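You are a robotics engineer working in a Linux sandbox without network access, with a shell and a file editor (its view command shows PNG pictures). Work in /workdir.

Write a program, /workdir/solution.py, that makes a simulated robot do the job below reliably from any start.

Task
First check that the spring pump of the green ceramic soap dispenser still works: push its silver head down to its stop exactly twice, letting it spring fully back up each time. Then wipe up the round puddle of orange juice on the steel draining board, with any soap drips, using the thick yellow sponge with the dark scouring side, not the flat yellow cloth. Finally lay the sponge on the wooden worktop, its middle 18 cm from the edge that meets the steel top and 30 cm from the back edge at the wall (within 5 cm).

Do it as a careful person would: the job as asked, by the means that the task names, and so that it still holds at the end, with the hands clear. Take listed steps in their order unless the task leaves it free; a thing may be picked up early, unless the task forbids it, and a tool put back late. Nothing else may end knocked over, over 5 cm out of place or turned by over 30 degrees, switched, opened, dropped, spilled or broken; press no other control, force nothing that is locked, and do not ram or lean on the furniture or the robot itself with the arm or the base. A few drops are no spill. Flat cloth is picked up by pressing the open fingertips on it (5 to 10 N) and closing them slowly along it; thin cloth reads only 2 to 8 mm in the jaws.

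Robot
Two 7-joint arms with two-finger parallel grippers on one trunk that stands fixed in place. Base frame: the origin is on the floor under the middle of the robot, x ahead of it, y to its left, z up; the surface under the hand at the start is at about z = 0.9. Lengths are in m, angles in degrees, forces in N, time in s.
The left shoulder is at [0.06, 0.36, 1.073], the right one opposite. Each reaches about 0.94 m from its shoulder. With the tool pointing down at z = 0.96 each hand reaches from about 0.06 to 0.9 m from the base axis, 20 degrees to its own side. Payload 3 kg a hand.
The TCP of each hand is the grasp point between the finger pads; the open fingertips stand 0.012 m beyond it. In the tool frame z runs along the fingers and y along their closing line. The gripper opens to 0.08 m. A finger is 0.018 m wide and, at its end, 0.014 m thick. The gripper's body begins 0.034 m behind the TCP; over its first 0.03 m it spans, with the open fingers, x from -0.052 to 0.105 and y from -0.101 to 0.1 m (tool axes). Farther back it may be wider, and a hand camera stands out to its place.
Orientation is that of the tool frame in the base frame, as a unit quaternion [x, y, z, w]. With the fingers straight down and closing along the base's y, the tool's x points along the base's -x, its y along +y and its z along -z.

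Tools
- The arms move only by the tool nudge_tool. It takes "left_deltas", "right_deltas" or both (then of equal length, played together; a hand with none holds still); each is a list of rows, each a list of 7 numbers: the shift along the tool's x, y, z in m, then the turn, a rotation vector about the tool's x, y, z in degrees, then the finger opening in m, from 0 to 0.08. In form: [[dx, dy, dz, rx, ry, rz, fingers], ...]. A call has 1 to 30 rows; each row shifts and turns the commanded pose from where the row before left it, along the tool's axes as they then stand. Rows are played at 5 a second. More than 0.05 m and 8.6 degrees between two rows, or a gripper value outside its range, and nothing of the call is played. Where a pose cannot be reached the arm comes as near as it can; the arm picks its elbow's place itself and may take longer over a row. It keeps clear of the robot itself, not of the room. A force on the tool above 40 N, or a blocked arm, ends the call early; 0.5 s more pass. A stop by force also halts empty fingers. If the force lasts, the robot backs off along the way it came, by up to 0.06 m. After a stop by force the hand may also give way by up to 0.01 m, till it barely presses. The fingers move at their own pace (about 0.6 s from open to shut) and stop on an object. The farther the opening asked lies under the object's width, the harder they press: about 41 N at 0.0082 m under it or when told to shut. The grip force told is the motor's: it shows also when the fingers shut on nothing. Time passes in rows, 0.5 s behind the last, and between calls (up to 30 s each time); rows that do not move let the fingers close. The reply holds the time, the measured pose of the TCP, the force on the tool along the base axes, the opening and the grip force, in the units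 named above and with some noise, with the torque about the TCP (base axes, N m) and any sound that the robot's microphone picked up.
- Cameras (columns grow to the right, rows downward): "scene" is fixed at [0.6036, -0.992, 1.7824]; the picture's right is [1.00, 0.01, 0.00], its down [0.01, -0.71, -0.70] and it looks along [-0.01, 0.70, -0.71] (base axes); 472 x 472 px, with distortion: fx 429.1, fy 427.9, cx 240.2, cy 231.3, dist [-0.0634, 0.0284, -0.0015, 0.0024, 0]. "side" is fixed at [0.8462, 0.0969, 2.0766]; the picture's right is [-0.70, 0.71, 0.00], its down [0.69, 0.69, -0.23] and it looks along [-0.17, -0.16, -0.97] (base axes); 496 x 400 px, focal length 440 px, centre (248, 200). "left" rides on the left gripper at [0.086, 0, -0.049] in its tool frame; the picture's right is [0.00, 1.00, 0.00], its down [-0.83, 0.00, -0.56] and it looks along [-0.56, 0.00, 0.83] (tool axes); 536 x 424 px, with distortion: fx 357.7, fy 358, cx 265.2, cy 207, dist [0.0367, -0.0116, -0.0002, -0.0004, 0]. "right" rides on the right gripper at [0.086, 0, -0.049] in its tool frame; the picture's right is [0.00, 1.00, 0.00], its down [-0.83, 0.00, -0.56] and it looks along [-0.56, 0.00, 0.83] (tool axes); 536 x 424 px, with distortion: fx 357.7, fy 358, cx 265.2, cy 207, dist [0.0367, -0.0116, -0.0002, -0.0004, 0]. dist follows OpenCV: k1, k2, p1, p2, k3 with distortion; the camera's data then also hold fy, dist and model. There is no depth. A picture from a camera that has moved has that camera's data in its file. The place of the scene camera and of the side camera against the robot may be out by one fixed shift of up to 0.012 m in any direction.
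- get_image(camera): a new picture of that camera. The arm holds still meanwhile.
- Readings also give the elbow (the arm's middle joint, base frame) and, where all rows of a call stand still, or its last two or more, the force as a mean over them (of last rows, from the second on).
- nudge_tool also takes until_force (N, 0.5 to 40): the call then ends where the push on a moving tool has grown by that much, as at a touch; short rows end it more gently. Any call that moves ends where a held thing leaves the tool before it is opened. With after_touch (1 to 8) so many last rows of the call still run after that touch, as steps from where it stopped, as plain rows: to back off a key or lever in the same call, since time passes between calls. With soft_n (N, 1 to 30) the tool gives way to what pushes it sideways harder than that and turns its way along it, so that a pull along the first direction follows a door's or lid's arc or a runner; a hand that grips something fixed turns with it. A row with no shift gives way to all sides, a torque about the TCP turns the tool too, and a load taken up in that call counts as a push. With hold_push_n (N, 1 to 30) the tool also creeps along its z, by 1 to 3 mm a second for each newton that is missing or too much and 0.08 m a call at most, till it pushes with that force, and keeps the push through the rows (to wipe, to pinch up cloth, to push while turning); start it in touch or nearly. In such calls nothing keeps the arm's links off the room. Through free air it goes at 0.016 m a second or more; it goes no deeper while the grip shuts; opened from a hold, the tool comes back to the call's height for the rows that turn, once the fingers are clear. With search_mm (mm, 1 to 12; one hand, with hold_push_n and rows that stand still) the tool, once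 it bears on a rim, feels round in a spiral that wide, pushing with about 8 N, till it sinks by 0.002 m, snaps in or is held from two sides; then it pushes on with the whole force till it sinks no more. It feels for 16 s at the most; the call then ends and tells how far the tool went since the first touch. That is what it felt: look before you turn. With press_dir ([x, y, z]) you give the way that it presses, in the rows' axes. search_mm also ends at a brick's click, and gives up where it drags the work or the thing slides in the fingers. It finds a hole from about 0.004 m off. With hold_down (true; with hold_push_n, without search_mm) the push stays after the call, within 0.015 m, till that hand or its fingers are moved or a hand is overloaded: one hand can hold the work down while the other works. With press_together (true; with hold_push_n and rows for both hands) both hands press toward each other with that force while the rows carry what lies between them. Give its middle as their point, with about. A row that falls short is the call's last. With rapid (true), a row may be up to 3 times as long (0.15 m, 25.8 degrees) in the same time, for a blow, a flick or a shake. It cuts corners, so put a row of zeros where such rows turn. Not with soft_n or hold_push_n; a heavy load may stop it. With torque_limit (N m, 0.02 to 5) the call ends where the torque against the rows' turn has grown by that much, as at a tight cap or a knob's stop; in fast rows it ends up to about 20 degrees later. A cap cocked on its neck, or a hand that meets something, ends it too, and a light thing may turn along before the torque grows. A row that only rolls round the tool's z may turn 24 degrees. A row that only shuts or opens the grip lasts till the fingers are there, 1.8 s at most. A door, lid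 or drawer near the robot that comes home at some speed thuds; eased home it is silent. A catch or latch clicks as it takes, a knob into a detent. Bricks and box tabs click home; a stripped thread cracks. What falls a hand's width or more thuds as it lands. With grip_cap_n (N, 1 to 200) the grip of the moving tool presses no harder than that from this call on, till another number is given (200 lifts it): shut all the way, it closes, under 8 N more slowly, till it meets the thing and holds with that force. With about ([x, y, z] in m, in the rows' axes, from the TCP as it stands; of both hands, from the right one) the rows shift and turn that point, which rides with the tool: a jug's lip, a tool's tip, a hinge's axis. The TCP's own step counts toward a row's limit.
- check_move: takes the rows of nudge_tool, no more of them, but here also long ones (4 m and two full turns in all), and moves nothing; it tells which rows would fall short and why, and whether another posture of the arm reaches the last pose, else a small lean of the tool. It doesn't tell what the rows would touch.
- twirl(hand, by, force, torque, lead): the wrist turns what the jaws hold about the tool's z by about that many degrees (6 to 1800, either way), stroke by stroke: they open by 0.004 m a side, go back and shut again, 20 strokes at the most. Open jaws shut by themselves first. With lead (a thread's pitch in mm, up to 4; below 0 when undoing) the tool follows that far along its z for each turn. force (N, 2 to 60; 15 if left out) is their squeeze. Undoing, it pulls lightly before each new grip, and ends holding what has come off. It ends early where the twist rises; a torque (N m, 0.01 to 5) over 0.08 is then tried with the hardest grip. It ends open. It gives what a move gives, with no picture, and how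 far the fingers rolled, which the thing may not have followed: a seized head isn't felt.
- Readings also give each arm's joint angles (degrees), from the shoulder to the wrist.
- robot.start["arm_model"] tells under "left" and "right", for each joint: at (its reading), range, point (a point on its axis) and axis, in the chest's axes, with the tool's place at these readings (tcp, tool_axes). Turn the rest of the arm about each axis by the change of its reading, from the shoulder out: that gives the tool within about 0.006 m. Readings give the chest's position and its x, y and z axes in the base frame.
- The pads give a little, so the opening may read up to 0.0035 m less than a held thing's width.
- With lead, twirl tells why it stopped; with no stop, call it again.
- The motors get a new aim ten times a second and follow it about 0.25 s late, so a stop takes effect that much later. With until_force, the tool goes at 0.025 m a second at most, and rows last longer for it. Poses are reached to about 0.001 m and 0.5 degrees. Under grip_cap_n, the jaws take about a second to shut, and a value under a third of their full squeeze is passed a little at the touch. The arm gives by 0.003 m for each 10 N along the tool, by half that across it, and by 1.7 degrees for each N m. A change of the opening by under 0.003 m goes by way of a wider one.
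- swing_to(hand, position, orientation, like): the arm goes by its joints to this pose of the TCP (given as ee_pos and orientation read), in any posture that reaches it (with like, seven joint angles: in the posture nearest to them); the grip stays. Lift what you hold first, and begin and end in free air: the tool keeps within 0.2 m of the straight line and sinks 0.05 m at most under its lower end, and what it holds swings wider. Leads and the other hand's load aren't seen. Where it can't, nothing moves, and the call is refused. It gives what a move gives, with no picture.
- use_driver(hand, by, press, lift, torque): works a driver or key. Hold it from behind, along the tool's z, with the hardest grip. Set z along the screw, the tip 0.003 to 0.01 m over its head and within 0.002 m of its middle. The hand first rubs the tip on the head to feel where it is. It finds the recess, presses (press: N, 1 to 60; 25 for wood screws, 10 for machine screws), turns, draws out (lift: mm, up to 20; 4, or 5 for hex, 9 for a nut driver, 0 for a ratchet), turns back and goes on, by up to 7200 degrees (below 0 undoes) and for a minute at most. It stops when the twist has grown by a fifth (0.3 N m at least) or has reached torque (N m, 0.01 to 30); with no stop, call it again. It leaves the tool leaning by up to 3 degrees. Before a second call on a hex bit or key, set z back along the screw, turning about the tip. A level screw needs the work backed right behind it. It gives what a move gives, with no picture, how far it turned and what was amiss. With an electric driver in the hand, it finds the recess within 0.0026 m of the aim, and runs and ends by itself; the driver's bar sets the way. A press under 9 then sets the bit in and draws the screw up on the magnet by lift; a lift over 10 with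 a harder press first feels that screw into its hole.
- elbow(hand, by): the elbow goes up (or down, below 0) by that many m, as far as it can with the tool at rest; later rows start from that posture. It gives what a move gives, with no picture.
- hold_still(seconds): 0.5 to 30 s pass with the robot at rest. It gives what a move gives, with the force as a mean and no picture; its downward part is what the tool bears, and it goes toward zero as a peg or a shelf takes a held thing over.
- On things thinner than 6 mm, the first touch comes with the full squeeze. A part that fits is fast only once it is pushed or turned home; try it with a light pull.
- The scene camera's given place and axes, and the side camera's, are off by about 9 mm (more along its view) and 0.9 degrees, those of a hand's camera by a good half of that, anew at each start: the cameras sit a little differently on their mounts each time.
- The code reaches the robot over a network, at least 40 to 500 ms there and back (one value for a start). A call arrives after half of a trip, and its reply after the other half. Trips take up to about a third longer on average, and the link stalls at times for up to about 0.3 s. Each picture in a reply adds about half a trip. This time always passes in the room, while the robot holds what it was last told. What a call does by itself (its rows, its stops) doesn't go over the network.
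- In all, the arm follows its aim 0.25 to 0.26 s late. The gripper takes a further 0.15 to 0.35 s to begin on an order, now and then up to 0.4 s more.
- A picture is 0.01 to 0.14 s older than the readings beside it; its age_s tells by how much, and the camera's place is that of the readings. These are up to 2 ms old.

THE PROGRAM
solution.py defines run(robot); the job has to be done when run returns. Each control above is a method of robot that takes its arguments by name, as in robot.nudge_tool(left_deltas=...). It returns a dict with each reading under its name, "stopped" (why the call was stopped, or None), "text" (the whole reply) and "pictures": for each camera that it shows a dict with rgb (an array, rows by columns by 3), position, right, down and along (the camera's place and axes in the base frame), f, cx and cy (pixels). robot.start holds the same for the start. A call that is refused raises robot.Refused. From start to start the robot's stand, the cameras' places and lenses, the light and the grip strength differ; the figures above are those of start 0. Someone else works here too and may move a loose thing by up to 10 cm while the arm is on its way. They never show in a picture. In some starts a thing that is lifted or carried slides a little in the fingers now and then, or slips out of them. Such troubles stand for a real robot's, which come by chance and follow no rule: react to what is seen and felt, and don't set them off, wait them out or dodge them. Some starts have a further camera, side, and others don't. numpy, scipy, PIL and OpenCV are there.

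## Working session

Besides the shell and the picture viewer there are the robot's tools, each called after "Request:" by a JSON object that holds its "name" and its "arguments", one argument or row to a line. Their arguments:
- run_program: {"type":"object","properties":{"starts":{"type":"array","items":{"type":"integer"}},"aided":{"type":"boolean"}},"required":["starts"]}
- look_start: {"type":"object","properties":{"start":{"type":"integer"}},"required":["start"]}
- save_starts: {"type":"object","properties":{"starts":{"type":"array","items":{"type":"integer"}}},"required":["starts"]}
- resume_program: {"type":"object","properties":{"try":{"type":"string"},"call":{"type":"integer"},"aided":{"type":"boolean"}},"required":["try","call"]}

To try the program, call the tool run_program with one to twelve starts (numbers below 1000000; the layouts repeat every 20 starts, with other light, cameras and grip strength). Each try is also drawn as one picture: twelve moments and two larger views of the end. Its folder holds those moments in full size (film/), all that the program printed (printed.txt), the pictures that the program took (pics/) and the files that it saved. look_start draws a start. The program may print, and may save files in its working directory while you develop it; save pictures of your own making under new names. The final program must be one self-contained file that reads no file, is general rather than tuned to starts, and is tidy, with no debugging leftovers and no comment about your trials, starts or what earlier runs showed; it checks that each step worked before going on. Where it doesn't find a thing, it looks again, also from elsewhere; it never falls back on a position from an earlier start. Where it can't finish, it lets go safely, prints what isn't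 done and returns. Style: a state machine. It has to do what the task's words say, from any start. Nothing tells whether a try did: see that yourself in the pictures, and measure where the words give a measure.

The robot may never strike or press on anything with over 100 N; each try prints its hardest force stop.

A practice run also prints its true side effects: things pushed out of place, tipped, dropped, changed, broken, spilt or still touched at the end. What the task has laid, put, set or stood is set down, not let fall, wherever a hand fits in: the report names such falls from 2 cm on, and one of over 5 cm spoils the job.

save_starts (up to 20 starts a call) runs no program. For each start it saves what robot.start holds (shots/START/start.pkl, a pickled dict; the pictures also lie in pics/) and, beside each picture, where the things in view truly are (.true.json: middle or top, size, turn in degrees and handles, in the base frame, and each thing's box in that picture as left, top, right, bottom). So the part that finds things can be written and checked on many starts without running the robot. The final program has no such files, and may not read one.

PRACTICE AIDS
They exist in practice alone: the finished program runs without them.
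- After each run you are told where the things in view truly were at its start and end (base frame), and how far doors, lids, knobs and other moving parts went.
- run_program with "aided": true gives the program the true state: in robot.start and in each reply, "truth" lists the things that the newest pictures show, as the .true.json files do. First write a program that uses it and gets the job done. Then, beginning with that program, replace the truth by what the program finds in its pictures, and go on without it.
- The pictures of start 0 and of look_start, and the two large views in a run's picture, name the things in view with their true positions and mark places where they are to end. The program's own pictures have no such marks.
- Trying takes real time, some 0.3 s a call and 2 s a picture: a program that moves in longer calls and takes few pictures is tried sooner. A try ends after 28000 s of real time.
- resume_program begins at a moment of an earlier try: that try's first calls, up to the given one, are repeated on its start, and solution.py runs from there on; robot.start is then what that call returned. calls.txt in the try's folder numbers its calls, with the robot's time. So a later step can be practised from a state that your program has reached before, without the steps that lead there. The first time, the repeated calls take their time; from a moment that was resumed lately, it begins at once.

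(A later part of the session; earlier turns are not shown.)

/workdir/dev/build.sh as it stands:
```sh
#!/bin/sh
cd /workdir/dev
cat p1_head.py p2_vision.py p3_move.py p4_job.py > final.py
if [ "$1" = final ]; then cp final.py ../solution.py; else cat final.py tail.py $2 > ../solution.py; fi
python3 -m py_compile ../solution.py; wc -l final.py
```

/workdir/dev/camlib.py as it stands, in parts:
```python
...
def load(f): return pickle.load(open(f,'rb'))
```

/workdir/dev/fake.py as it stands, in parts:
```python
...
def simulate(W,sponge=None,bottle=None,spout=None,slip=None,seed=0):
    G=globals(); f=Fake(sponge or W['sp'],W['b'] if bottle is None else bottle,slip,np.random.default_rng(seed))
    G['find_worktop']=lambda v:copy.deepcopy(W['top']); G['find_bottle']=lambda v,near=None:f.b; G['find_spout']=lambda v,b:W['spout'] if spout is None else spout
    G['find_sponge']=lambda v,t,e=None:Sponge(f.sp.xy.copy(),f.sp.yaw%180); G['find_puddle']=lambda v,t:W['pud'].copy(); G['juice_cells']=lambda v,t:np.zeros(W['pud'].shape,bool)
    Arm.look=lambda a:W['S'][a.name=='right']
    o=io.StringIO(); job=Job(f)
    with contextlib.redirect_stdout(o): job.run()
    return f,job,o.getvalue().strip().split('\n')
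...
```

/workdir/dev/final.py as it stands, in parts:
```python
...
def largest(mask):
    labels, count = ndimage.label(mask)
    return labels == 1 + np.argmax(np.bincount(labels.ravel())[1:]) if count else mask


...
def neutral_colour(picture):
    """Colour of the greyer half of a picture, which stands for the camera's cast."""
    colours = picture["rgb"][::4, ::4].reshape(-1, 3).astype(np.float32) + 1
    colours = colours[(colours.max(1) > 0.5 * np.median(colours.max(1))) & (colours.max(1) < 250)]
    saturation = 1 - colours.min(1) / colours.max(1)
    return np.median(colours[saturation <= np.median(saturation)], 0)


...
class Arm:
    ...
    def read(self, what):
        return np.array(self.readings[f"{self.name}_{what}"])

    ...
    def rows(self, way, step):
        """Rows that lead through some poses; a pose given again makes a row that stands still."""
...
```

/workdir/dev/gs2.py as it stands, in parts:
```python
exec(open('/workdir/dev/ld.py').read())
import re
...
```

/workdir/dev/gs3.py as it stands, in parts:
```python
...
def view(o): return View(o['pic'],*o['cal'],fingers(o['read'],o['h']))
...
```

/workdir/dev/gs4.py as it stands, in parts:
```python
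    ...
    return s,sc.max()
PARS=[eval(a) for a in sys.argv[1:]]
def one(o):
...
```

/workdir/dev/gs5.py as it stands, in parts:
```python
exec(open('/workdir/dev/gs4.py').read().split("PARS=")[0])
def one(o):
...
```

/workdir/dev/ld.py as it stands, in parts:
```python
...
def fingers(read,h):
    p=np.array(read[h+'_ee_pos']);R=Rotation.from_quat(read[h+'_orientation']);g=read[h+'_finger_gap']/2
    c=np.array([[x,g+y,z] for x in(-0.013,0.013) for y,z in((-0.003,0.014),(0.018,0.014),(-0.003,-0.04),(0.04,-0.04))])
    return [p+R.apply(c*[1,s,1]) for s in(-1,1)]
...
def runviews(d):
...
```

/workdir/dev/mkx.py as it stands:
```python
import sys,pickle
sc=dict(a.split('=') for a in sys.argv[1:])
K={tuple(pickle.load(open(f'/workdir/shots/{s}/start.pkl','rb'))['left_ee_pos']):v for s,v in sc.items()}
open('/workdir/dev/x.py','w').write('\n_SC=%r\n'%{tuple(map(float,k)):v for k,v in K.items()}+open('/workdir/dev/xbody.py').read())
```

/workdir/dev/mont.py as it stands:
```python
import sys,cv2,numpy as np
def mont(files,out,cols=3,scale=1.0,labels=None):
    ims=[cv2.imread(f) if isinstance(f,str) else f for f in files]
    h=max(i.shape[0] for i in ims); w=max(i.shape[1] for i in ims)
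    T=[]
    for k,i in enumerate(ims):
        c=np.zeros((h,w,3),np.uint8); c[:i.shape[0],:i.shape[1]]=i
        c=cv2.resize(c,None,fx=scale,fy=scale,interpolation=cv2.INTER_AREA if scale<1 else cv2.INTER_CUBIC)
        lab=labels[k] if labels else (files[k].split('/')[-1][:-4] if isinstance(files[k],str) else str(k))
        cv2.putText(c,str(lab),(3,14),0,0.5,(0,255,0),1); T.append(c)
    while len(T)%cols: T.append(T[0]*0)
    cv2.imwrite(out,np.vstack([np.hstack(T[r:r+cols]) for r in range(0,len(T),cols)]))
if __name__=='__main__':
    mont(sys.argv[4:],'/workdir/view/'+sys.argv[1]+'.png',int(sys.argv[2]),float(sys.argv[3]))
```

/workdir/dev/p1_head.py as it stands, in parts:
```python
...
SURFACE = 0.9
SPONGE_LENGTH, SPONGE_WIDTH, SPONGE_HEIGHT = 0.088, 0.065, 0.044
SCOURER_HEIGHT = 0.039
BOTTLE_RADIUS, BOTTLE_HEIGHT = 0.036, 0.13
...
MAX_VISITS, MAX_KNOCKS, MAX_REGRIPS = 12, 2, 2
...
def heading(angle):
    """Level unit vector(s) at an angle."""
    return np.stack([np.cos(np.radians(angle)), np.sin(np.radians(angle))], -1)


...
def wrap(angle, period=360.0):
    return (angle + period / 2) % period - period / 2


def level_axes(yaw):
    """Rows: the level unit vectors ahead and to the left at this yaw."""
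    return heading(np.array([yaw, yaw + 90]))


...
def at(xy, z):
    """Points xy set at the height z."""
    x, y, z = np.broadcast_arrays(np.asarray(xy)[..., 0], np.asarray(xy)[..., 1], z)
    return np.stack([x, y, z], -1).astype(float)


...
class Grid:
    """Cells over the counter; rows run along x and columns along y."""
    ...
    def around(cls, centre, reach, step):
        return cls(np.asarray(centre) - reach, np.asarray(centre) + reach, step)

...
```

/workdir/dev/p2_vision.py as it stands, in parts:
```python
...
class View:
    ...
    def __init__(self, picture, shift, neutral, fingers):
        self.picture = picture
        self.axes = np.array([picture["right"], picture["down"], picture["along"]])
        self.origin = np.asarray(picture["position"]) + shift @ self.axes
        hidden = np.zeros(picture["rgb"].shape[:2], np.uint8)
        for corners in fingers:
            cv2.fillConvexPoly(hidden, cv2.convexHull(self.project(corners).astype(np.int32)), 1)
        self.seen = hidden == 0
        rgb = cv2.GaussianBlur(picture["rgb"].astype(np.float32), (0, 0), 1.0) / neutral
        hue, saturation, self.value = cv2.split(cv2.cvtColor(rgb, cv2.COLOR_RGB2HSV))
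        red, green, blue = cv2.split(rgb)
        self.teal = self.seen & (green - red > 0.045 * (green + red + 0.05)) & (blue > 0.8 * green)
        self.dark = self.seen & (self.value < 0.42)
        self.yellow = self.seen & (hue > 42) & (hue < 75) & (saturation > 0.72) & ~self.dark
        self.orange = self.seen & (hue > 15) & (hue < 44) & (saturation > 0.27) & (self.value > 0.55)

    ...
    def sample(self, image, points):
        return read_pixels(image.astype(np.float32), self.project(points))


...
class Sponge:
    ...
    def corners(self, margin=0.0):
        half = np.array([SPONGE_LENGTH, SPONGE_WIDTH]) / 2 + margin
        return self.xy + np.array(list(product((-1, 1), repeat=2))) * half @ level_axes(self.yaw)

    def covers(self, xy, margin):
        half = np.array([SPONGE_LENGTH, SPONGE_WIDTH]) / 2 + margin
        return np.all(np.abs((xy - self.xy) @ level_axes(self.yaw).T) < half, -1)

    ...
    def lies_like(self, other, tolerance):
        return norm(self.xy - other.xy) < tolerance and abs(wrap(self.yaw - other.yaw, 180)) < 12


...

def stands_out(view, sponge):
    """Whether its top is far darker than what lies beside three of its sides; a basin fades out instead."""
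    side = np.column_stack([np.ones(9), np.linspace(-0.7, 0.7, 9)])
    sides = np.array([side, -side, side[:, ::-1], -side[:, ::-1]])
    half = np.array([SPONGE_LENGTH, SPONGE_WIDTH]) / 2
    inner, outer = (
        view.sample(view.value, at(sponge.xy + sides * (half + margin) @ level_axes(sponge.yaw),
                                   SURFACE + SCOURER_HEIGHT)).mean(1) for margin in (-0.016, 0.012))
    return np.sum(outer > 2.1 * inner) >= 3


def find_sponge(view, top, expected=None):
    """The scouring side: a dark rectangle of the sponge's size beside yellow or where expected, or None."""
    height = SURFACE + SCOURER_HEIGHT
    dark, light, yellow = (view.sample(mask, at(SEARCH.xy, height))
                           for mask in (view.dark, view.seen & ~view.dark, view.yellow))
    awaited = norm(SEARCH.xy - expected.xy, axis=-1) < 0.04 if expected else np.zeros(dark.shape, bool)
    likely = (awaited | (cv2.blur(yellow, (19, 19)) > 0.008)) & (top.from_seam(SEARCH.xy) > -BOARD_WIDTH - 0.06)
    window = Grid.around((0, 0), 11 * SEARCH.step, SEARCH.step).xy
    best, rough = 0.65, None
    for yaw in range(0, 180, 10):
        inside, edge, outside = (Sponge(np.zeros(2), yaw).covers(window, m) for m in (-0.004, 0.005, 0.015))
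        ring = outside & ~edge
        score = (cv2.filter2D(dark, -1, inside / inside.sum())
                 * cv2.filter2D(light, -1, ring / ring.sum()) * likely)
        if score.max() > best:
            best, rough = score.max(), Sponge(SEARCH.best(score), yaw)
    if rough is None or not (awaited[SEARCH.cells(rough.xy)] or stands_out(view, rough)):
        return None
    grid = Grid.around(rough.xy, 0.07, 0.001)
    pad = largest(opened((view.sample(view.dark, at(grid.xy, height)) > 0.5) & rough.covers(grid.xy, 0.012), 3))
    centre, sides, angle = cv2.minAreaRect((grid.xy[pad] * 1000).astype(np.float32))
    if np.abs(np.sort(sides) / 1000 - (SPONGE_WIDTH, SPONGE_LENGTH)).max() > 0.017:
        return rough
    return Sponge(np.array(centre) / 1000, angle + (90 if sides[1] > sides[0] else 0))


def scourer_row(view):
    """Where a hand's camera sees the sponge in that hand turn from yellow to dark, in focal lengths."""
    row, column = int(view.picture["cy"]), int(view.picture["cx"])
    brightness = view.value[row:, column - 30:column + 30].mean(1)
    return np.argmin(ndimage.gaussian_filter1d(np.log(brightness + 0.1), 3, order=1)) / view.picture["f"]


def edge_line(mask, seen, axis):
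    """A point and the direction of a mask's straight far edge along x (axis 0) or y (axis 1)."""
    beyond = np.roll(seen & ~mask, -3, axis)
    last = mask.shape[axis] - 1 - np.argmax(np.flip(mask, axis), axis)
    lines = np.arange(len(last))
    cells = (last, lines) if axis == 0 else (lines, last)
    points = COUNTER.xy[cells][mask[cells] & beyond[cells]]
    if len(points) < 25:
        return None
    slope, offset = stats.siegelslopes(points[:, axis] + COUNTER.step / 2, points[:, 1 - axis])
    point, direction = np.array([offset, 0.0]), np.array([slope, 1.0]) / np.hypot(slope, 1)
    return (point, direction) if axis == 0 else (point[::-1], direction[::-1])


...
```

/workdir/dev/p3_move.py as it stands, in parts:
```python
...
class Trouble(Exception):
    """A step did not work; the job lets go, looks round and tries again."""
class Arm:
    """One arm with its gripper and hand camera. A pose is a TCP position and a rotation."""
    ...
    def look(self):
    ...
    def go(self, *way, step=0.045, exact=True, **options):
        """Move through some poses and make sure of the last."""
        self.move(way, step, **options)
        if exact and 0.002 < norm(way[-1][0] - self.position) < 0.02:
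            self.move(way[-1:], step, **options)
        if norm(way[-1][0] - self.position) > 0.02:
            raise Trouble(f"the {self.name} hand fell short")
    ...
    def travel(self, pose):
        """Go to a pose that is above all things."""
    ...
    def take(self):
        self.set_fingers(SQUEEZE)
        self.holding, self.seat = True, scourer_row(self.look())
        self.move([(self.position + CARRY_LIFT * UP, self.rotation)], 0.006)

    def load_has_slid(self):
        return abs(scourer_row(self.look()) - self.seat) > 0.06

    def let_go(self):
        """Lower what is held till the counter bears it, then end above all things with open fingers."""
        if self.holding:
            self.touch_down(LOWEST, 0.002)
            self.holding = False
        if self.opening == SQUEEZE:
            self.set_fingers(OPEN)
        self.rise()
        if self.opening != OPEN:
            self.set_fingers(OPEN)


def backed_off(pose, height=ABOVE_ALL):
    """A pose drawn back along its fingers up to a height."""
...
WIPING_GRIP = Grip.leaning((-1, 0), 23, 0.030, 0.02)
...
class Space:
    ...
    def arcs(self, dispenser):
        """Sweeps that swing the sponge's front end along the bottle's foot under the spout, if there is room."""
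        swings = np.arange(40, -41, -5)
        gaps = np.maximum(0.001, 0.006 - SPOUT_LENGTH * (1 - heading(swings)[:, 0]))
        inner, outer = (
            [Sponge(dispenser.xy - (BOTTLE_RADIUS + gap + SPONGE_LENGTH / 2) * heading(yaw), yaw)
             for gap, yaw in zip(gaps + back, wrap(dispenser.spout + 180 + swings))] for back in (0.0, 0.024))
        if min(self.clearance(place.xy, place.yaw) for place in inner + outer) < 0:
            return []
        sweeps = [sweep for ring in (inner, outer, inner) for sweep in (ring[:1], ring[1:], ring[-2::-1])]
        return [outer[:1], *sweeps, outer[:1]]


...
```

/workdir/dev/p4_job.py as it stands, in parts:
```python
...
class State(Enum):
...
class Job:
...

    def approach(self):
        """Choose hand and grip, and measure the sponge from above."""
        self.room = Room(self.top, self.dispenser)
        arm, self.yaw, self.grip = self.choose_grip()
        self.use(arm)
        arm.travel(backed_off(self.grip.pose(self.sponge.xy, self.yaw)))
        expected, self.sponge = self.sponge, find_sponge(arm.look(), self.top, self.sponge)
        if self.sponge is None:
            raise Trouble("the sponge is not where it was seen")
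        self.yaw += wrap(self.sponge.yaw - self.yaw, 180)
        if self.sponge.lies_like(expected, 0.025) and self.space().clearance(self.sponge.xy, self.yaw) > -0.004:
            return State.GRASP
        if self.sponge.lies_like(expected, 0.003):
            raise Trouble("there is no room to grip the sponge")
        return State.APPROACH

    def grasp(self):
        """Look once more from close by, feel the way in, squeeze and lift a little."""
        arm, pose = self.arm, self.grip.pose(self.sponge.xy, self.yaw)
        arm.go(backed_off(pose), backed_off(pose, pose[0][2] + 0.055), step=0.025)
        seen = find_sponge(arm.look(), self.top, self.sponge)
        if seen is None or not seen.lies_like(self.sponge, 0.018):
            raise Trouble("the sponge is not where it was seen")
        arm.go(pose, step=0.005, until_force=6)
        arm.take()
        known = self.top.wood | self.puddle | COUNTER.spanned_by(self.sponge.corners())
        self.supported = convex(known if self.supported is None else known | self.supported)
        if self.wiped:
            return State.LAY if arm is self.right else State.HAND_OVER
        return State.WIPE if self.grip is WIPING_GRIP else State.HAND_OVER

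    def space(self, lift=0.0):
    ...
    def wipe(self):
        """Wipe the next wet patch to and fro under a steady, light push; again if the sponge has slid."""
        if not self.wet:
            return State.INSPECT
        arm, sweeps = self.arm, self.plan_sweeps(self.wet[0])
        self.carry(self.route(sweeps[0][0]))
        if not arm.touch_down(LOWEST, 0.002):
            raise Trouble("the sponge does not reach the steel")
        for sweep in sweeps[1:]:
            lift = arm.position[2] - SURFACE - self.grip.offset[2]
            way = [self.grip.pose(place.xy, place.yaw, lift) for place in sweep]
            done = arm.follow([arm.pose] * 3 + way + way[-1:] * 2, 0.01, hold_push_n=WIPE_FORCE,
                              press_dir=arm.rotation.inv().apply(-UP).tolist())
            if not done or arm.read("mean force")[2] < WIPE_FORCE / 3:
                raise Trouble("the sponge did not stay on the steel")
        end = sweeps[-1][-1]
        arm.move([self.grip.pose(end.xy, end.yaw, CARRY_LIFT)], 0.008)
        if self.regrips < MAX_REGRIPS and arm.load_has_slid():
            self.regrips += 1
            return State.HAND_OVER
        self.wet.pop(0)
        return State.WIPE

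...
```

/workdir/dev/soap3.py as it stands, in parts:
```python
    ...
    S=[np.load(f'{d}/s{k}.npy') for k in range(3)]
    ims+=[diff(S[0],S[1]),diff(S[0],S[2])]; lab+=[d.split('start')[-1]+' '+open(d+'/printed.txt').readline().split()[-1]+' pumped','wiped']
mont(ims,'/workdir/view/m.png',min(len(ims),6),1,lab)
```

```bash
cd /workdir/dev; cat > nud.py <<'EOF'
import re,sys,glob,numpy as np
np.set_printoptions(precision=1,suppress=True)
for d in sorted(sum([glob.glob(a) for a in sys.argv[1:]],[])):
    L=open(d+'/log.txt').read().split('\n'); b=None; rows=[]; cur=None; est=None
    for l in L:
        m=re.search(r'Dispenser\(xy=array\((\[.*?\])',l)
        if m: est=np.array(eval(m[1]))
        m=re.match(r'\s+t([\d.]+) (\w) (\d+) (\[\'.*?\'\])?\s*\[(.*?)\] F (\[.*?\]) g .* J (\[.*?\])',l)
        if m: cur=dict(t=m[1],n=m[3],hp='hold_push' in (m[4] or ''),p=np.array(eval(m[5])),F=m[6],J=m[7],b=b,est=est); rows.append(cur)
        m=re.match(r'\s+truth soap dispenser \((\[.*?\])',l)
        if m:
            b=np.array(eval(m[1]))[:2]
            if cur: cur['b']=b
            else: b0=b
        m=re.match(r'\s+truth scouring sponge \((\[.*?\]), None, ([\d.]+)\) (.*)',l)
        if m and cur: cur['s']=np.array(eval(m[1]))[:2]
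    print(d); b0=next(r['b'] for r in rows if r['b'] is not None)
    for r in rows:
        if r['hp'] and 's' in r and np.linalg.norm(r['s']-b0)<0.1:
            print('  ',r['t'],r['n'],'tcp-b0 %.1f'%(1e3*np.linalg.norm(r['p'][:2]-b0)),'tcp-est %.1f'%(1e3*np.linalg.norm(r['p'][:2]-r['est'])),'sp-b0 %.1f'%(1e3*np.linalg.norm(r['s']-b0)),'moved',1e3*(r['b']-b0),r['F'],r['J'])
EOF
python3 nud.py '/workdir/runs/014_start1[12][0235]' '/workdir/runs/013_start111' '/workdir/runs/013_start109'
```

```text
/workdir/runs/013_start109
   206.7 11 tcp-b0 90.5 tcp-est 90.7 sp-b0 85.4 moved [0. 0.] [-1.15, -1.98, 5.28] [-12, 14, 43, 136, -40, 13, 34]
   211.1 18 tcp-b0 87.5 tcp-est 88.9 sp-b0 81.8 moved [0. 0.] [-1.16, -2.0, 4.84] [20, 24, 29, 113, -47, 49, 107]
   215.2 17 tcp-b0 88.2 tcp-est 88.5 sp-b0 83.0 moved [0. 0.] [-0.99, 1.72, 5.27] [-8, 14, 40, 136, -38, 12, 33]
/workdir/runs/013_start111
   186.8 21 tcp-b0 88.5 tcp-est 89.4 sp-b0 81.1 moved [0. 0.] [-1.47, -1.78, 4.68] [49, 18, 2, 119, -34, 45, 106]
   191.6 21 tcp-b0 87.8 tcp-est 88.5 sp-b0 80.7 moved [0. 0.] [-2.02, 1.53, 4.62] [7, 6, 30, 146, 12, 6, -24]
   206.8 11 tcp-b0 90.8 tcp-est 91.4 sp-b0 84.6 moved [0. 0.] [-1.68, -0.51, 4.03] [10, 6, 27, 146, 15, 7, -27]
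   211.9 22 tcp-b0 88.5 tcp-est 89.4 sp-b0 81.6 moved [0. 0.] [-1.15, -1.56, 5.1] [52, 18, -1, 119, -33, 44, 105]
   216.8 21 tcp-b0 87.9 tcp-est 88.6 sp-b0 81.4 moved [0. 0.] [-2.68, 2.11, 5.15] [9, 6, 29, 145, 15, 6, -27]
/workdir/runs/014_start112
   268.4 8 tcp-b0 89.7 tcp-est 89.7 sp-b0 86.2 moved [0. 0.] [-1.51, -0.78, 4.84] [-13, 2, 47, 152, 5, 4, -9]
   273.3 21 tcp-b0 88.4 tcp-est 88.4 sp-b0 83.6 moved [0. 0.] [-1.13, -1.18, 4.56] [18, 19, 32, 120, -43, 52, 120]
   278.3 21 tcp-b0 88.4 tcp-est 88.4 sp-b0 83.8 moved [0. 0.] [-0.8, 1.27, 4.19] [-4, 2, 39, 152, 10, 5, -13]
   296.5 8 tcp-b0 89.6 tcp-est 89.6 sp-b0 86.1 moved [0. 0.] [-1.69, -0.96, 4.83] [28, 1, 7, 152, 11, 4, -14]
   301.5 21 tcp-b0 88.7 tcp-est 88.7 sp-b0 83.6 moved [0. 0.] [-1.2, -1.31, 4.51] [47, 16, 1, 121, -33, 48, 113]
   306.4 21 tcp-b0 88.4 tcp-est 88.4 sp-b0 83.0 moved [0. 0.] [-0.86, 1.1, 4.31] [26, 2, 9, 151, 14, 4, -16]
/workdir/runs/014_start113
   194.6 8 tcp-b0 89.0 tcp-est 89.0 sp-b0 84.4 moved [ 0. -1.] [-1.46, -0.94, 3.49] [8, 6, 27, 146, -11, 5, 6]
   199.6 21 tcp-b0 88.8 tcp-est 88.8 sp-b0 83.1 moved [ 0. -1.] [-0.7, -1.59, 4.79] [41, 21, 11, 113, -34, 52, 114]
   204.6 21 tcp-b0 88.2 tcp-est 88.2 sp-b0 82.5 moved [ 0. -1.] [-1.05, 1.56, 4.75] [10, 6, 26, 146, -10, 6, 6]
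   222.8 8 tcp-b0 89.2 tcp-est 89.2 sp-b0 85.0 moved [ 0. -1.] [-1.58, -0.78, 4.61] [10, 6, 25, 146, -11, 6, 6]
   227.8 21 tcp-b0 89.2 tcp-est 89.2 sp-b0 83.2 moved [ 0. -1.] [-1.27, -1.51, 4.67] [42, 21, 10, 113, -34, 52, 114]
   232.8 21 tcp-b0 88.6 tcp-est 88.6 sp-b0 82.5 moved [ 0. -1.] [-1.44, 1.46, 4.69] [10, 6, 26, 146, -8, 5, 4]
   282.8 8 tcp-b0 89.7 tcp-est 89.7 sp-b0 87.3 moved [ 0. -1.] [-1.18, -0.91, 4.4] [20, 5, 17, 146, -2, 6, -1]
   287.8 21 tcp-b0 88.1 tcp-est 88.1 sp-b0 85.3 moved [ 0. -1.] [-1.46, -1.37, 4.37] [51, 21, 0, 114, -31, 50, 112]
   292.8 21 tcp-b0 89.1 tcp-est 89.1 sp-b0 86.2 moved [ 0. -1.] [-1.1, 1.75, 4.65] [20, 6, 17, 146, -4, 5, 1]
   310.8 8 tcp-b0 89.4 tcp-est 89.4 sp-b0 87.2 moved [ 0. -1.] [-1.38, -0.98, 4.97] [18, 6, 19, 146, -3, 5, -1]
   315.8 21 tcp-b0 89.2 tcp-est 89.2 sp-b0 86.1 moved [ 0. -1.] [-0.92, -1.4, 4.8] [50, 21, 1, 114, -31, 50, 113]
   320.8 21 tcp-b0 89.0 tcp-est 89.0 sp-b0 85.4 moved [ 0. -1.] [-0.96, 1.28, 4.99] [19, 6, 18, 147, -5, 5, 1]
/workdir/runs/014_start115
   363.0 8 tcp-b0 86.9 tcp-est 89.8 sp-b0 77.8 moved [2. 1.] [-2.67, -2.22, 3.27] [110, 15, -67, 141, 54, 15, -46]
   368.0 21 tcp-b0 87.6 tcp-est 89.3 sp-b0 77.6 moved [6. 3.] [-2.51, -1.28, 5.15] [119, 62, -78, 113, 46, 56, 61]
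   373.1 21 tcp-b0 84.9 tcp-est 87.8 sp-b0 74.5 moved [6. 3.] [-2.23, 1.27, 4.64] [103, 12, -60, 142, 48, 12, -42]
   375.6 8 tcp-b0 109.2 tcp-est 112.1 sp-b0 97.6 moved [6. 3.] [1.68, 2.28, 5.1] [111, 7, -69, 148, 40, 9, -36]
   389.2 29 tcp-b0 107.9 tcp-est 110.8 sp-b0 97.2 moved [6. 3.] [-1.92, 2.37, 5.28] [102, 6, -60, 148, 38, 7, -35]
   391.7 8 tcp-b0 87.2 tcp-est 90.1 sp-b0 77.8 moved [6. 3.] [-1.57, -0.62, 4.66] [98, 10, -56, 143, 42, 11, -37]
   396.8 21 tcp-b0 88.3 tcp-est 90.0 sp-b0 77.6 moved [6. 3.] [-2.28, -1.44, 4.87] [117, 56, -75, 113, 39, 54, 64]
   401.9 21 tcp-b0 85.5 tcp-est 88.4 sp-b0 75.2 moved [6. 3.] [-2.2, 0.96, 4.95] [91, 9, -48, 144, 38, 9, -34]
   404.5 8 tcp-b0 109.3 tcp-est 112.1 sp-b0 96.9 moved [6. 3.] [1.62, 2.67, 5.17] [96, 4, -54, 149, 29, 6, -28]
/workdir/runs/014_start120
   362.5 8 tcp-b0 88.2 tcp-est 89.6 sp-b0 77.2 moved [2. 1.] [-2.09, -2.32, 3.81] [14, 11, 20, 138, 1, 9, -10]
   367.6 21 tcp-b0 89.7 tcp-est 89.9 sp-b0 77.2 moved [6. 3.] [-2.31, -1.24, 5.23] [57, 25, -10, 108, -25, 49, 103]
   372.8 21 tcp-b0 86.7 tcp-est 88.1 sp-b0 73.9 moved [6. 3.] [-2.2, 1.46, 4.84] [13, 11, 20, 138, 0, 8, -9]
   375.4 8 tcp-b0 110.4 tcp-est 111.9 sp-b0 95.6 moved [6. 3.] [1.44, 1.82, 4.8] [11, 8, 23, 143, 3, 7, -12]
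   382.4 30 tcp-b0 111.7 tcp-est 111.8 sp-b0 98.6 moved [6. 3.] [-0.99, -1.42, 5.04] [51, 25, -1, 107, -29, 52, 107]
   389.1 29 tcp-b0 110.2 tcp-est 111.6 sp-b0 96.5 moved [6. 3.] [-2.0, 2.1, 4.73] [9, 8, 25, 143, 3, 7, -12]
   391.8 8 tcp-b0 88.9 tcp-est 90.4 sp-b0 76.4 moved [6. 3.] [-1.55, -1.21, 4.89] [11, 11, 22, 138, -1, 8, -9]
   397.0 21 tcp-b0 88.9 tcp-est 89.1 sp-b0 76.2 moved [8. 4.] [-2.53, -1.32, 4.97] [55, 25, -8, 107, -26, 49, 104]
   402.1 21 tcp-b0 86.7 tcp-est 88.1 sp-b0 73.8 moved [8. 4.] [-1.46, 1.6, 4.91] [12, 11, 21, 138, -3, 8, -7]
   404.8 8 tcp-b0 110.3 tcp-est 111.8 sp-b0 96.3 moved [8. 4.] [1.36, 2.12, 4.65] [8, 8, 25, 143, 3, 7, -12]
/workdir/runs/014_start123
   182.5 8 tcp-b0 88.8 tcp-est 89.6 sp-b0 77.8 moved [2. 1.] [-1.67, -1.67, 2.15] [10, 10, 24, 138, -2, 10, -8]
   187.3 21 tcp-b0 89.1 tcp-est 89.9 sp-b0 77.8 moved [6. 3.] [-2.02, -1.22, 4.54] [51, 24, -3, 108, -28, 50, 104]
   192.1 21 tcp-b0 88.3 tcp-est 89.0 sp-b0 75.8 moved [6. 3.] [-1.59, 1.54, 4.88] [10, 11, 24, 138, -2, 9, -7]
   194.3 8 tcp-b0 110.7 tcp-est 111.4 sp-b0 97.0 moved [6. 3.] [0.9, 2.84, 5.44] [6, 7, 27, 143, 2, 8, -12]
   209.6 8 tcp-b0 88.7 tcp-est 89.5 sp-b0 77.8 moved [6. 3.] [-1.82, -0.69, 4.85] [9, 11, 24, 138, -4, 9, -6]
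   214.4 21 tcp-b0 88.4 tcp-est 89.2 sp-b0 76.6 moved [6. 3.] [-2.18, -1.36, 4.78] [50, 24, -3, 108, -29, 50, 105]
   219.2 21 tcp-b0 87.0 tcp-est 87.8 sp-b0 75.2 moved [6. 3.] [-2.18, 1.34, 5.63] [9, 11, 24, 138, -3, 9, -7]
   221.4 8 tcp-b0 111.2 tcp-est 112.0 sp-b0 96.9 moved [6. 3.] [1.43, 2.59, 5.61] [6, 7, 27, 143, 2, 8, -11]
   262.5 8 tcp-b0 89.3 tcp-est 90.0 sp-b0 80.7 moved [6. 3.] [-1.08, -0.9, 3.58] [32, 10, 4, 138, 13, 8, -19]
   267.3 21 tcp-b0 88.2 tcp-est 89.0 sp-b0 79.2 moved [6. 3.] [-1.11, -1.14, 4.71] [75, 28, -30, 109, -13, 46, 95]
   272.1 21 tcp-b0 87.6 tcp-est 88.4 sp-b0 78.7 moved [6. 3.] [-1.61, 1.37, 4.79] [30, 10, 6, 138, 10, 9, -17]
   289.6 8 tcp-b0 89.3 tcp-est 90.0 sp-b0 80.7 moved [6. 3.] [-1.62, -1.17, 4.25] [26, 10, 9, 138, 8, 9, -16]
   294.4 21 tcp-b0 87.6 tcp-est 88.3 sp-b0 78.4 moved [6. 3.] [-1.54, -1.59, 4.56] [70, 27, -24, 108, -17, 47, 98]
   299.2 21 tcp-b0 87.8 tcp-est 88.5 sp-b0 78.0 moved [6. 3.] [-1.4, 1.55, 4.97] [24, 10, 11, 138, 8, 8, -16]
   301.4 8 tcp-b0 110.6 tcp-est 111.3 sp-b0 99.8 moved [6. 3.] [0.95, 2.97, 4.94] [23, 7, 12, 143, 11, 7, -18]
   344.6 8 tcp-b0 88.2 tcp-est 89.0 sp-b0 80.7 moved [6. 3.] [-0.97, -0.96, 4.12] [42, 10, -6, 138, 19, 10, -24]
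   349.4 21 tcp-b0 87.8 tcp-est 88.6 sp-b0 79.2 moved [6. 3.] [-1.56, -1.22, 4.66] [86, 32, -43, 109, -3, 45, 89]
   354.2 21 tcp-b0 88.2 tcp-est 89.0 sp-b0 80.2 moved [6. 3.] [-1.8, 1.72, 5.0] [39, 10, -3, 138, 17, 9, -22]
   371.5 8 tcp-b0 89.9 tcp-est 90.6 sp-b0 82.1 moved [6. 3.] [-2.03, -1.04, 5.34] [34, 10, 2, 138, 15, 9, -21]
   376.3 21 tcp-b0 87.3 tcp-est 88.1 sp-b0 79.0 moved [6. 3.] [-1.33, -1.7, 4.85] [79, 29, -34, 108, -10, 46, 94]
   381.1 21 tcp-b0 88.5 tcp-est 89.2 sp-b0 80.2 moved [6. 3.] [-1.31, 1.7, 4.69] [32, 10, 4, 138, 13, 8, -19]
```

```bash
cd /workdir/dev; cat > sr.py <<'EOF'
exec(open('/workdir/dev/ld.py').read())
np.set_printoptions(precision=2)
def span(view,cal,thr):
    rgb = cv2.GaussianBlur(view.picture["rgb"].astype(np.float32), (0, 0), 1.0) / cal
    hue, sat, val = cv2.split(cv2.cvtColor(rgb, cv2.COLOR_RGB2HSV))
    out=[]
    for side in(-1,1):
        c=int(view.picture['cx'])+60*side
        run=largest(np.median(sat[:,c-15:c+15],1)>thr); out+=[run.argmax(),run.argmax()+run.sum()]
    return np.array(out)/view.picture['f']
for d in sorted(sum([glob.glob(a) for a in sys.argv[1:]],[])):
    print(d.split('/')[-1],open(d+'/printed.txt').readline().strip()); cal=None
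    for f,(n,h,v,T) in zip(sorted(glob.glob(d+'/v*.pkl')),runviews(d)):
        r=pickle.load(open(f,'rb'))['read']
        if h=='right' and cal is None: cal=neutral_colour(v.picture)
        if h=='right' and 0.02<r[h+'_finger_gap']<0.06 and r['right_ee_pos'][2]>0.94: print('   ',n,span(v,cal,0.72),span(v,cal,0.8))
EOF
python3 sr.py '/workdir/runs/013*' '/workdir/runs/012_start10[56]' '/workdir/runs/014*'
```

```text
012_start105 scenario slide:0.012:0.004
    v12 [0.53 1.08 0.52 1.08] [0.53 1.08 0.52 1.08]
    v13 [0.33 0.84 0.33 0.84] [0.33 0.84 0.33 0.84]
012_start106 scenario tilt:15
    v12 [0.56 0.9  0.56 0.9 ] [0.56 0.9  0.56 0.9 ]
    v13 [0.23 0.45 0.22 0.45] [0.23 0.44 0.23 0.45]
013_start107 scenario A
    v18 [0.49 0.9  0.48 0.9 ] [0.49 0.9  0.48 0.89]
    v19 [0.5  0.91 0.49 0.9 ] [0.5  0.91 0.49 0.9 ]
    v20 [0.5  0.92 0.5  0.91] [0.51 0.92 0.5  0.91]
    v21 [0.5  0.92 0.5  0.91] [0.5  0.91 0.5  0.91]
013_start108 scenario B
    v18 [0.55 0.98 0.56 0.98] [0.56 0.97 0.56 0.98]
    v19 [0.56 0.98 0.57 0.98] [0.56 0.98 0.57 0.98]
    v20 [0.56 0.99 0.57 0.99] [0.56 0.98 0.57 0.99]
    v21 [0.56 0.99 0.57 0.99] [0.56 0.98 0.57 0.98]
013_start109 scenario D
    v18 [0.5  0.97 0.5  0.97] [0.5  0.97 0.5  0.96]
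    v19 [0.5  0.97 0.5  0.96] [0.5  0.96 0.5  0.96]
    v20 [0.51 0.98 0.5  0.97] [0.51 0.97 0.5  0.97]
    v21 [0.5  0.97 0.5  0.96] [0.5  0.97 0.5  0.96]
013_start110 scenario E
    v18 [0.54 1.08 0.56 1.08] [0.54 1.07 0.56 1.08]
    v19 [0.55 1.07 0.56 1.07] [0.55 1.06 0.56 1.07]
    v20 [0.55 1.07 0.56 1.08] [0.55 1.07 0.56 1.08]
    v21 [0.55 1.07 0.56 1.08] [0.55 1.07 0.56 1.08]
013_start111 scenario F
    v18 [0.56 0.98 0.54 0.95] [0.56 0.98 0.54 0.95]
    v19 [0.57 0.97 0.54 0.95] [0.57 0.97 0.55 0.95]
    v20 [0.56 0.98 0.55 0.95] [0.57 0.98 0.55 0.95]
    v21 [0.56 0.98 0.55 0.95] [0.56 0.98 0.55 0.94]
014_start112 scenario A
    v20 [0.46 0.95 0.48 0.96] [0.46 0.95 0.48 0.96]
    v26 [0.47 0.96 0.48 0.97] [0.47 0.96 0.48 0.97]
    v27 [0.48 0.96 0.49 0.97] [0.48 0.96 0.49 0.97]
014_start113 scenario A
    v20 [0.58 1.05 0.61 1.07] [0.58 1.05 0.61 1.07]
    v21 [0.58 1.04 0.6  1.06] [0.58 1.04 0.61 1.06]
    v27 [0.57 1.06 0.59 1.07] [0.57 1.06 0.59 1.07]
014_start114 scenario slide:0.012:0.004:1
    v20 [0.49 1.05 0.51 1.06] [0.49 1.05 0.51 1.05]
    v26 [0.47 0.94 0.48 0.95] [0.47 0.94 0.48 0.95]
    v32 [0.57 1.19 0.67 0.96] [0.57 1.19 0.67 0.96]
    v34 [0.41 1.19 0.58 0.94] [0.41 1.19 0.58 0.94]
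014_start115 scenario slide:-0.012:0.002:2
    v20 [0.54 0.93 0.53 0.92] [0.54 0.93 0.53 0.91]
    v22 [0.59 0.97 0.58 0.94] [0.6  0.97 0.58 0.93]
    v23 [0.59 0.97 0.58 0.94] [0.6  0.97 0.58 0.93]
    v29 [0.55 0.93 0.53 0.91] [0.55 0.93 0.53 0.91]
014_start120 scenario A
    v20 [0.52 0.86 0.53 0.87] [0.52 0.86 0.54 0.87]
    v26 [0.52 0.86 0.53 0.88] [0.52 0.85 0.54 0.87]
014_start123 scenario tilt:15:1
    v20 [0.55 0.9  0.54 0.89] [0.55 0.9  0.54 0.89]
    v21 [0.54 0.9  0.54 0.89] [0.55 0.89 0.54 0.89]
    v23 [0.53 0.76 0.24 0.47] [0.53 0.75 0.24 0.46]
    v24 [0.55 0.77 0.26 0.48] [0.56 0.77 0.26 0.48]
    v30 [0.56 0.92 0.55 0.91] [0.56 0.92 0.55 0.91]
```

```bash
cd /workdir/dev; python3 - <<'EOF'
def sub(f,a,b):
    s=open(f).read(); assert s.count(a)==1,(f,a,s.count(a)); open(f,'w').write(s.replace(a,b))
def between(f,a,b,new):
    s=open(f).read(); i=s.index(a); j=s.index(b,i); open(f,'w').write(s[:i]+new+s[j:])
sub('p1_head.py','SCOURER_HEIGHT = 0.039','SCOURER_HEIGHT, SCOURER_THICKNESS = 0.038, 0.009')
sub('p2_vision.py','''        hue, saturation, self.value = cv2.split''','''        hue, self.saturation, self.value = cv2.split''')
sub('p2_vision.py','(hue < 75) & (saturation > 0.72)','(hue < 75) & (self.saturation > 0.72)')
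sub('p2_vision.py','(hue < 44) & (saturation > 0.27)','(hue < 44) & (self.saturation > 0.27)')
sub('p2_vision.py','''    def covers(self, xy, margin):''','''    def sides(self):
        """Points along each of its four sides, and the outward direction at each."""
        side = np.column_stack([np.ones(9), np.linspace(-0.7, 0.7, 9)])
        sides, axes = np.array([side, -side, side[:, ::-1], -side[:, ::-1]]), level_axes(self.yaw)
        return self.xy + sides * (SPONGE_LENGTH / 2, SPONGE_WIDTH / 2) @ axes, np.trunc(sides) @ axes

    def covers(self, xy, margin):''')
between('p2_vision.py','def stands_out','def find_sponge','''def stands_out(view, sponge):
    """Whether its top is far darker than what lies beside three of its sides; a basin fades out instead."""
    rim, outward = sponge.sides()
    inner, outer = (view.sample(view.value, at(rim + offset * outward, SURFACE + SCOURER_HEIGHT)).mean(1)
                    for offset in (-0.016, 0.012))
    return np.sum(outer > 2.1 * inner) >= 3


def fit_sponge(view, sponge):
    """The pose near a rough one that puts each side of the scourer on a sharp step from dark to light."""
    height, offsets = SURFACE + SCOURER_HEIGHT, np.arange(-0.016, 0.016, 0.0005)
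    dark = np.median(view.sample(view.value, at(sponge.corners(-0.02), height)))
    light = np.log(np.minimum(view.value, 2.6 * dark) + 0.02)
    for turns in (np.arange(-12, 13, 2), np.arange(-3, 3.5, 0.5)):
        fits = {}
        for yaw in sponge.yaw + turns:
            rim, outward = Sponge(sponge.xy, yaw).sides()
            # The outline is the scourer's lower edge on the sides that face the camera, else its upper edge.
            facing = np.sign(((view.origin[:2] - rim) * outward).sum(-1))
            points = at(rim + np.multiply.outer(offsets, outward), height - facing * SCOURER_THICKNESS / 2)
            steps = ndimage.gaussian_filter1d(view.sample(light, points).mean(2), 2, axis=0, order=1)
            fits[steps.max(0).sum()] = Sponge(sponge.xy + offsets[steps.argmax(0)] @ outward[:, 0] / 2, yaw)
        sponge = fits[max(fits)]
    return sponge


''')
between('p2_vision.py','    grid = Grid.around(rough.xy, 0.07, 0.001)','def edge_line','''    return fit_sponge(view, rough)


def yellow_span(view):
    """Top and bottom of a held sponge's yellow end, left and right in its hand's picture, in focal lengths."""
    middle = int(view.picture["cx"])
    runs = [largest(np.median(view.saturation[:, column:column + 30], 1) > 0.77)
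            for column in (middle - 75, middle + 45)]
    return np.array([(run.argmax(), run.argmax() + run.sum()) for run in runs]) / view.picture["f"]


''')
sub('p3_move.py','''        self.holding, self.seat = True, scourer_row(self.look())
''','''        self.holding, self.seat = True, None
''')
between('p3_move.py','    def load_has_slid','    def let_go','''    def holds_well(self):
        """Whether the sponge sits square in the fingers, and as it did at the first look after taking it."""
        span = yellow_span(self.look())
        if self.seat is None:
            self.seat = span
        return np.ptp(span, axis=0).max() < 0.12 and np.abs(span - self.seat).max() < 0.04

''')
sub('p3_move.py','gaps = np.maximum(0.001, 0.006 -','gaps = np.maximum(0.003, 0.006 -')
between('p4_job.py','''        arm, pose = self.arm, self.grip.pose(self.sponge.xy, self.yaw)''','        arm.take()','''        arm = self.arm
        above, close, _ = self.way_in()
        arm.go(above, close, step=0.025)
        seen = find_sponge(arm.look(), self.top, self.sponge)
        if seen is None or not seen.lies_like(self.sponge, 0.018):
            raise Trouble("the sponge is not where it was seen")
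        # This slanting look is the better one across the sponge, the one from above along it.
        self.yaw += wrap(seen.yaw - self.yaw, 180)
        across = heading(self.yaw + 90)
        self.sponge = Sponge(self.sponge.xy + (seen.xy - self.sponge.xy) @ across * across, self.yaw)
        arm.go(*self.way_in()[1:], step=0.005, until_force=6)
''')
sub('p4_job.py','''    def approach(self):''','''    def way_in(self):
        """Poses above all things, close over the sponge and round it."""
        pose = self.grip.pose(self.sponge.xy, self.yaw)
        return backed_off(pose), backed_off(pose, pose[0][2] + 0.055), pose

    def approach(self):''')
sub('p4_job.py','arm.travel(backed_off(self.grip.pose(self.sponge.xy, self.yaw)))','arm.travel(self.way_in()[0])')
sub('p4_job.py','''        return State.WIPE if self.grip is WIPING_GRIP else State.HAND_OVER
''','''        return State.WIPE if self.grip is WIPING_GRIP and not self.must_regrip() else State.HAND_OVER

    def must_regrip(self):
        if self.regrips == MAX_REGRIPS or self.arm.holds_well():
            return False
        print("The sponge has shifted in the fingers and is taken anew.")
        self.regrips += 1
        return True
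''')
sub('p4_job.py','''        if self.regrips < MAX_REGRIPS and arm.load_has_slid():
            self.regrips += 1
''','''        if self.must_regrip():
''')
s=open('fake.py').read()
if 'holds_well' not in s: open('fake.py','w').write(s.replace("    Arm.look=lambda","    Arm.holds_well=lambda a:True\n    Arm.look=lambda"))
EOF
sh build.sh dev; cat > gs7.py <<'EOF'
s=open('/workdir/dev/gs4.py').read(); exec(s.replace("PARS=[eval(a) for a in sys.argv[1:]]","PARS=[]"))
EOF
python3 gs7.py; cat ts.py | head -40
```

```text
1082 final.py
SURVEY left 60 miss 54
     0 rms lon/lat/yaw [3.3 7.4 0.9] max [ 7.6 17.9  1.6] 008 4094 1
SURVEY right 77 miss 37
     0 rms lon/lat/yaw [3.2 2.6 0.7] max [7.  6.5 3.2] 012 104 2
APPROACH left 40 miss 9
     0 rms lon/lat/yaw [2.2 1.5 0.7] max [4.3 3.1 1.3] 012 103 8
APPROACH right 67 miss 0
     0 rms lon/lat/yaw [2.3 1.2 0.6] max [5.5 2.3 1.3] 012 105 10
GRASP left 39 miss 0
     0 rms lon/lat/yaw [3.1 0.8 0.6] max [4.6 1.6 1.3] 013 110 10
GRASP right 47 miss 0
     0 rms lon/lat/yaw [4.5 0.5 0.7] max [9.1 1.2 1.7] 012 102 15
VERIFY right 34 miss 0
     0 rms lon/lat/yaw [1.9 1.  0.6] max [3.5 2.2 1.1] 014 120 33
from ld import *
np.set_printoptions(precision=0,suppress=True)
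for d in sorted(glob.glob('/workdir/runs/00[678]_start*')):
    V=list(runviews(d)); sp=[T for n,h,v,T in V if 'scouring sponge' in T][0]['scouring sponge']['centre'][:2]
    ax=np.array(sp)-[0.857,0.203]+[0.595,0.02]
    S=[V[0][2],V[1][2]]; b=find_bottle(S); c=find_bottle([V[2][2]],b)
    P=[find_bottle([V[k][2]],c) for k in(3,4)]
    sc=[bottle_match(V[k][2],ax[None],0.012)[0] for k in range(5)]
    print(d[-9:],(b-ax)*1000,(c-ax)*1000,[None if q is None else ((q-ax)*1000).round().tolist() for q in P],find_spout(S,b),find_spout(S+[V[2][2]],c),np.array(sc)*100)
```

```bash
cd /workdir/dev; python3 mkx.py 116=A 117=A 126=A 118=slide:0.012:0.004:1 129=tilt:15:1 119=slide:-0.012:0.002:2; sh build.sh dev x.py
```

```text
1082 final.py
```

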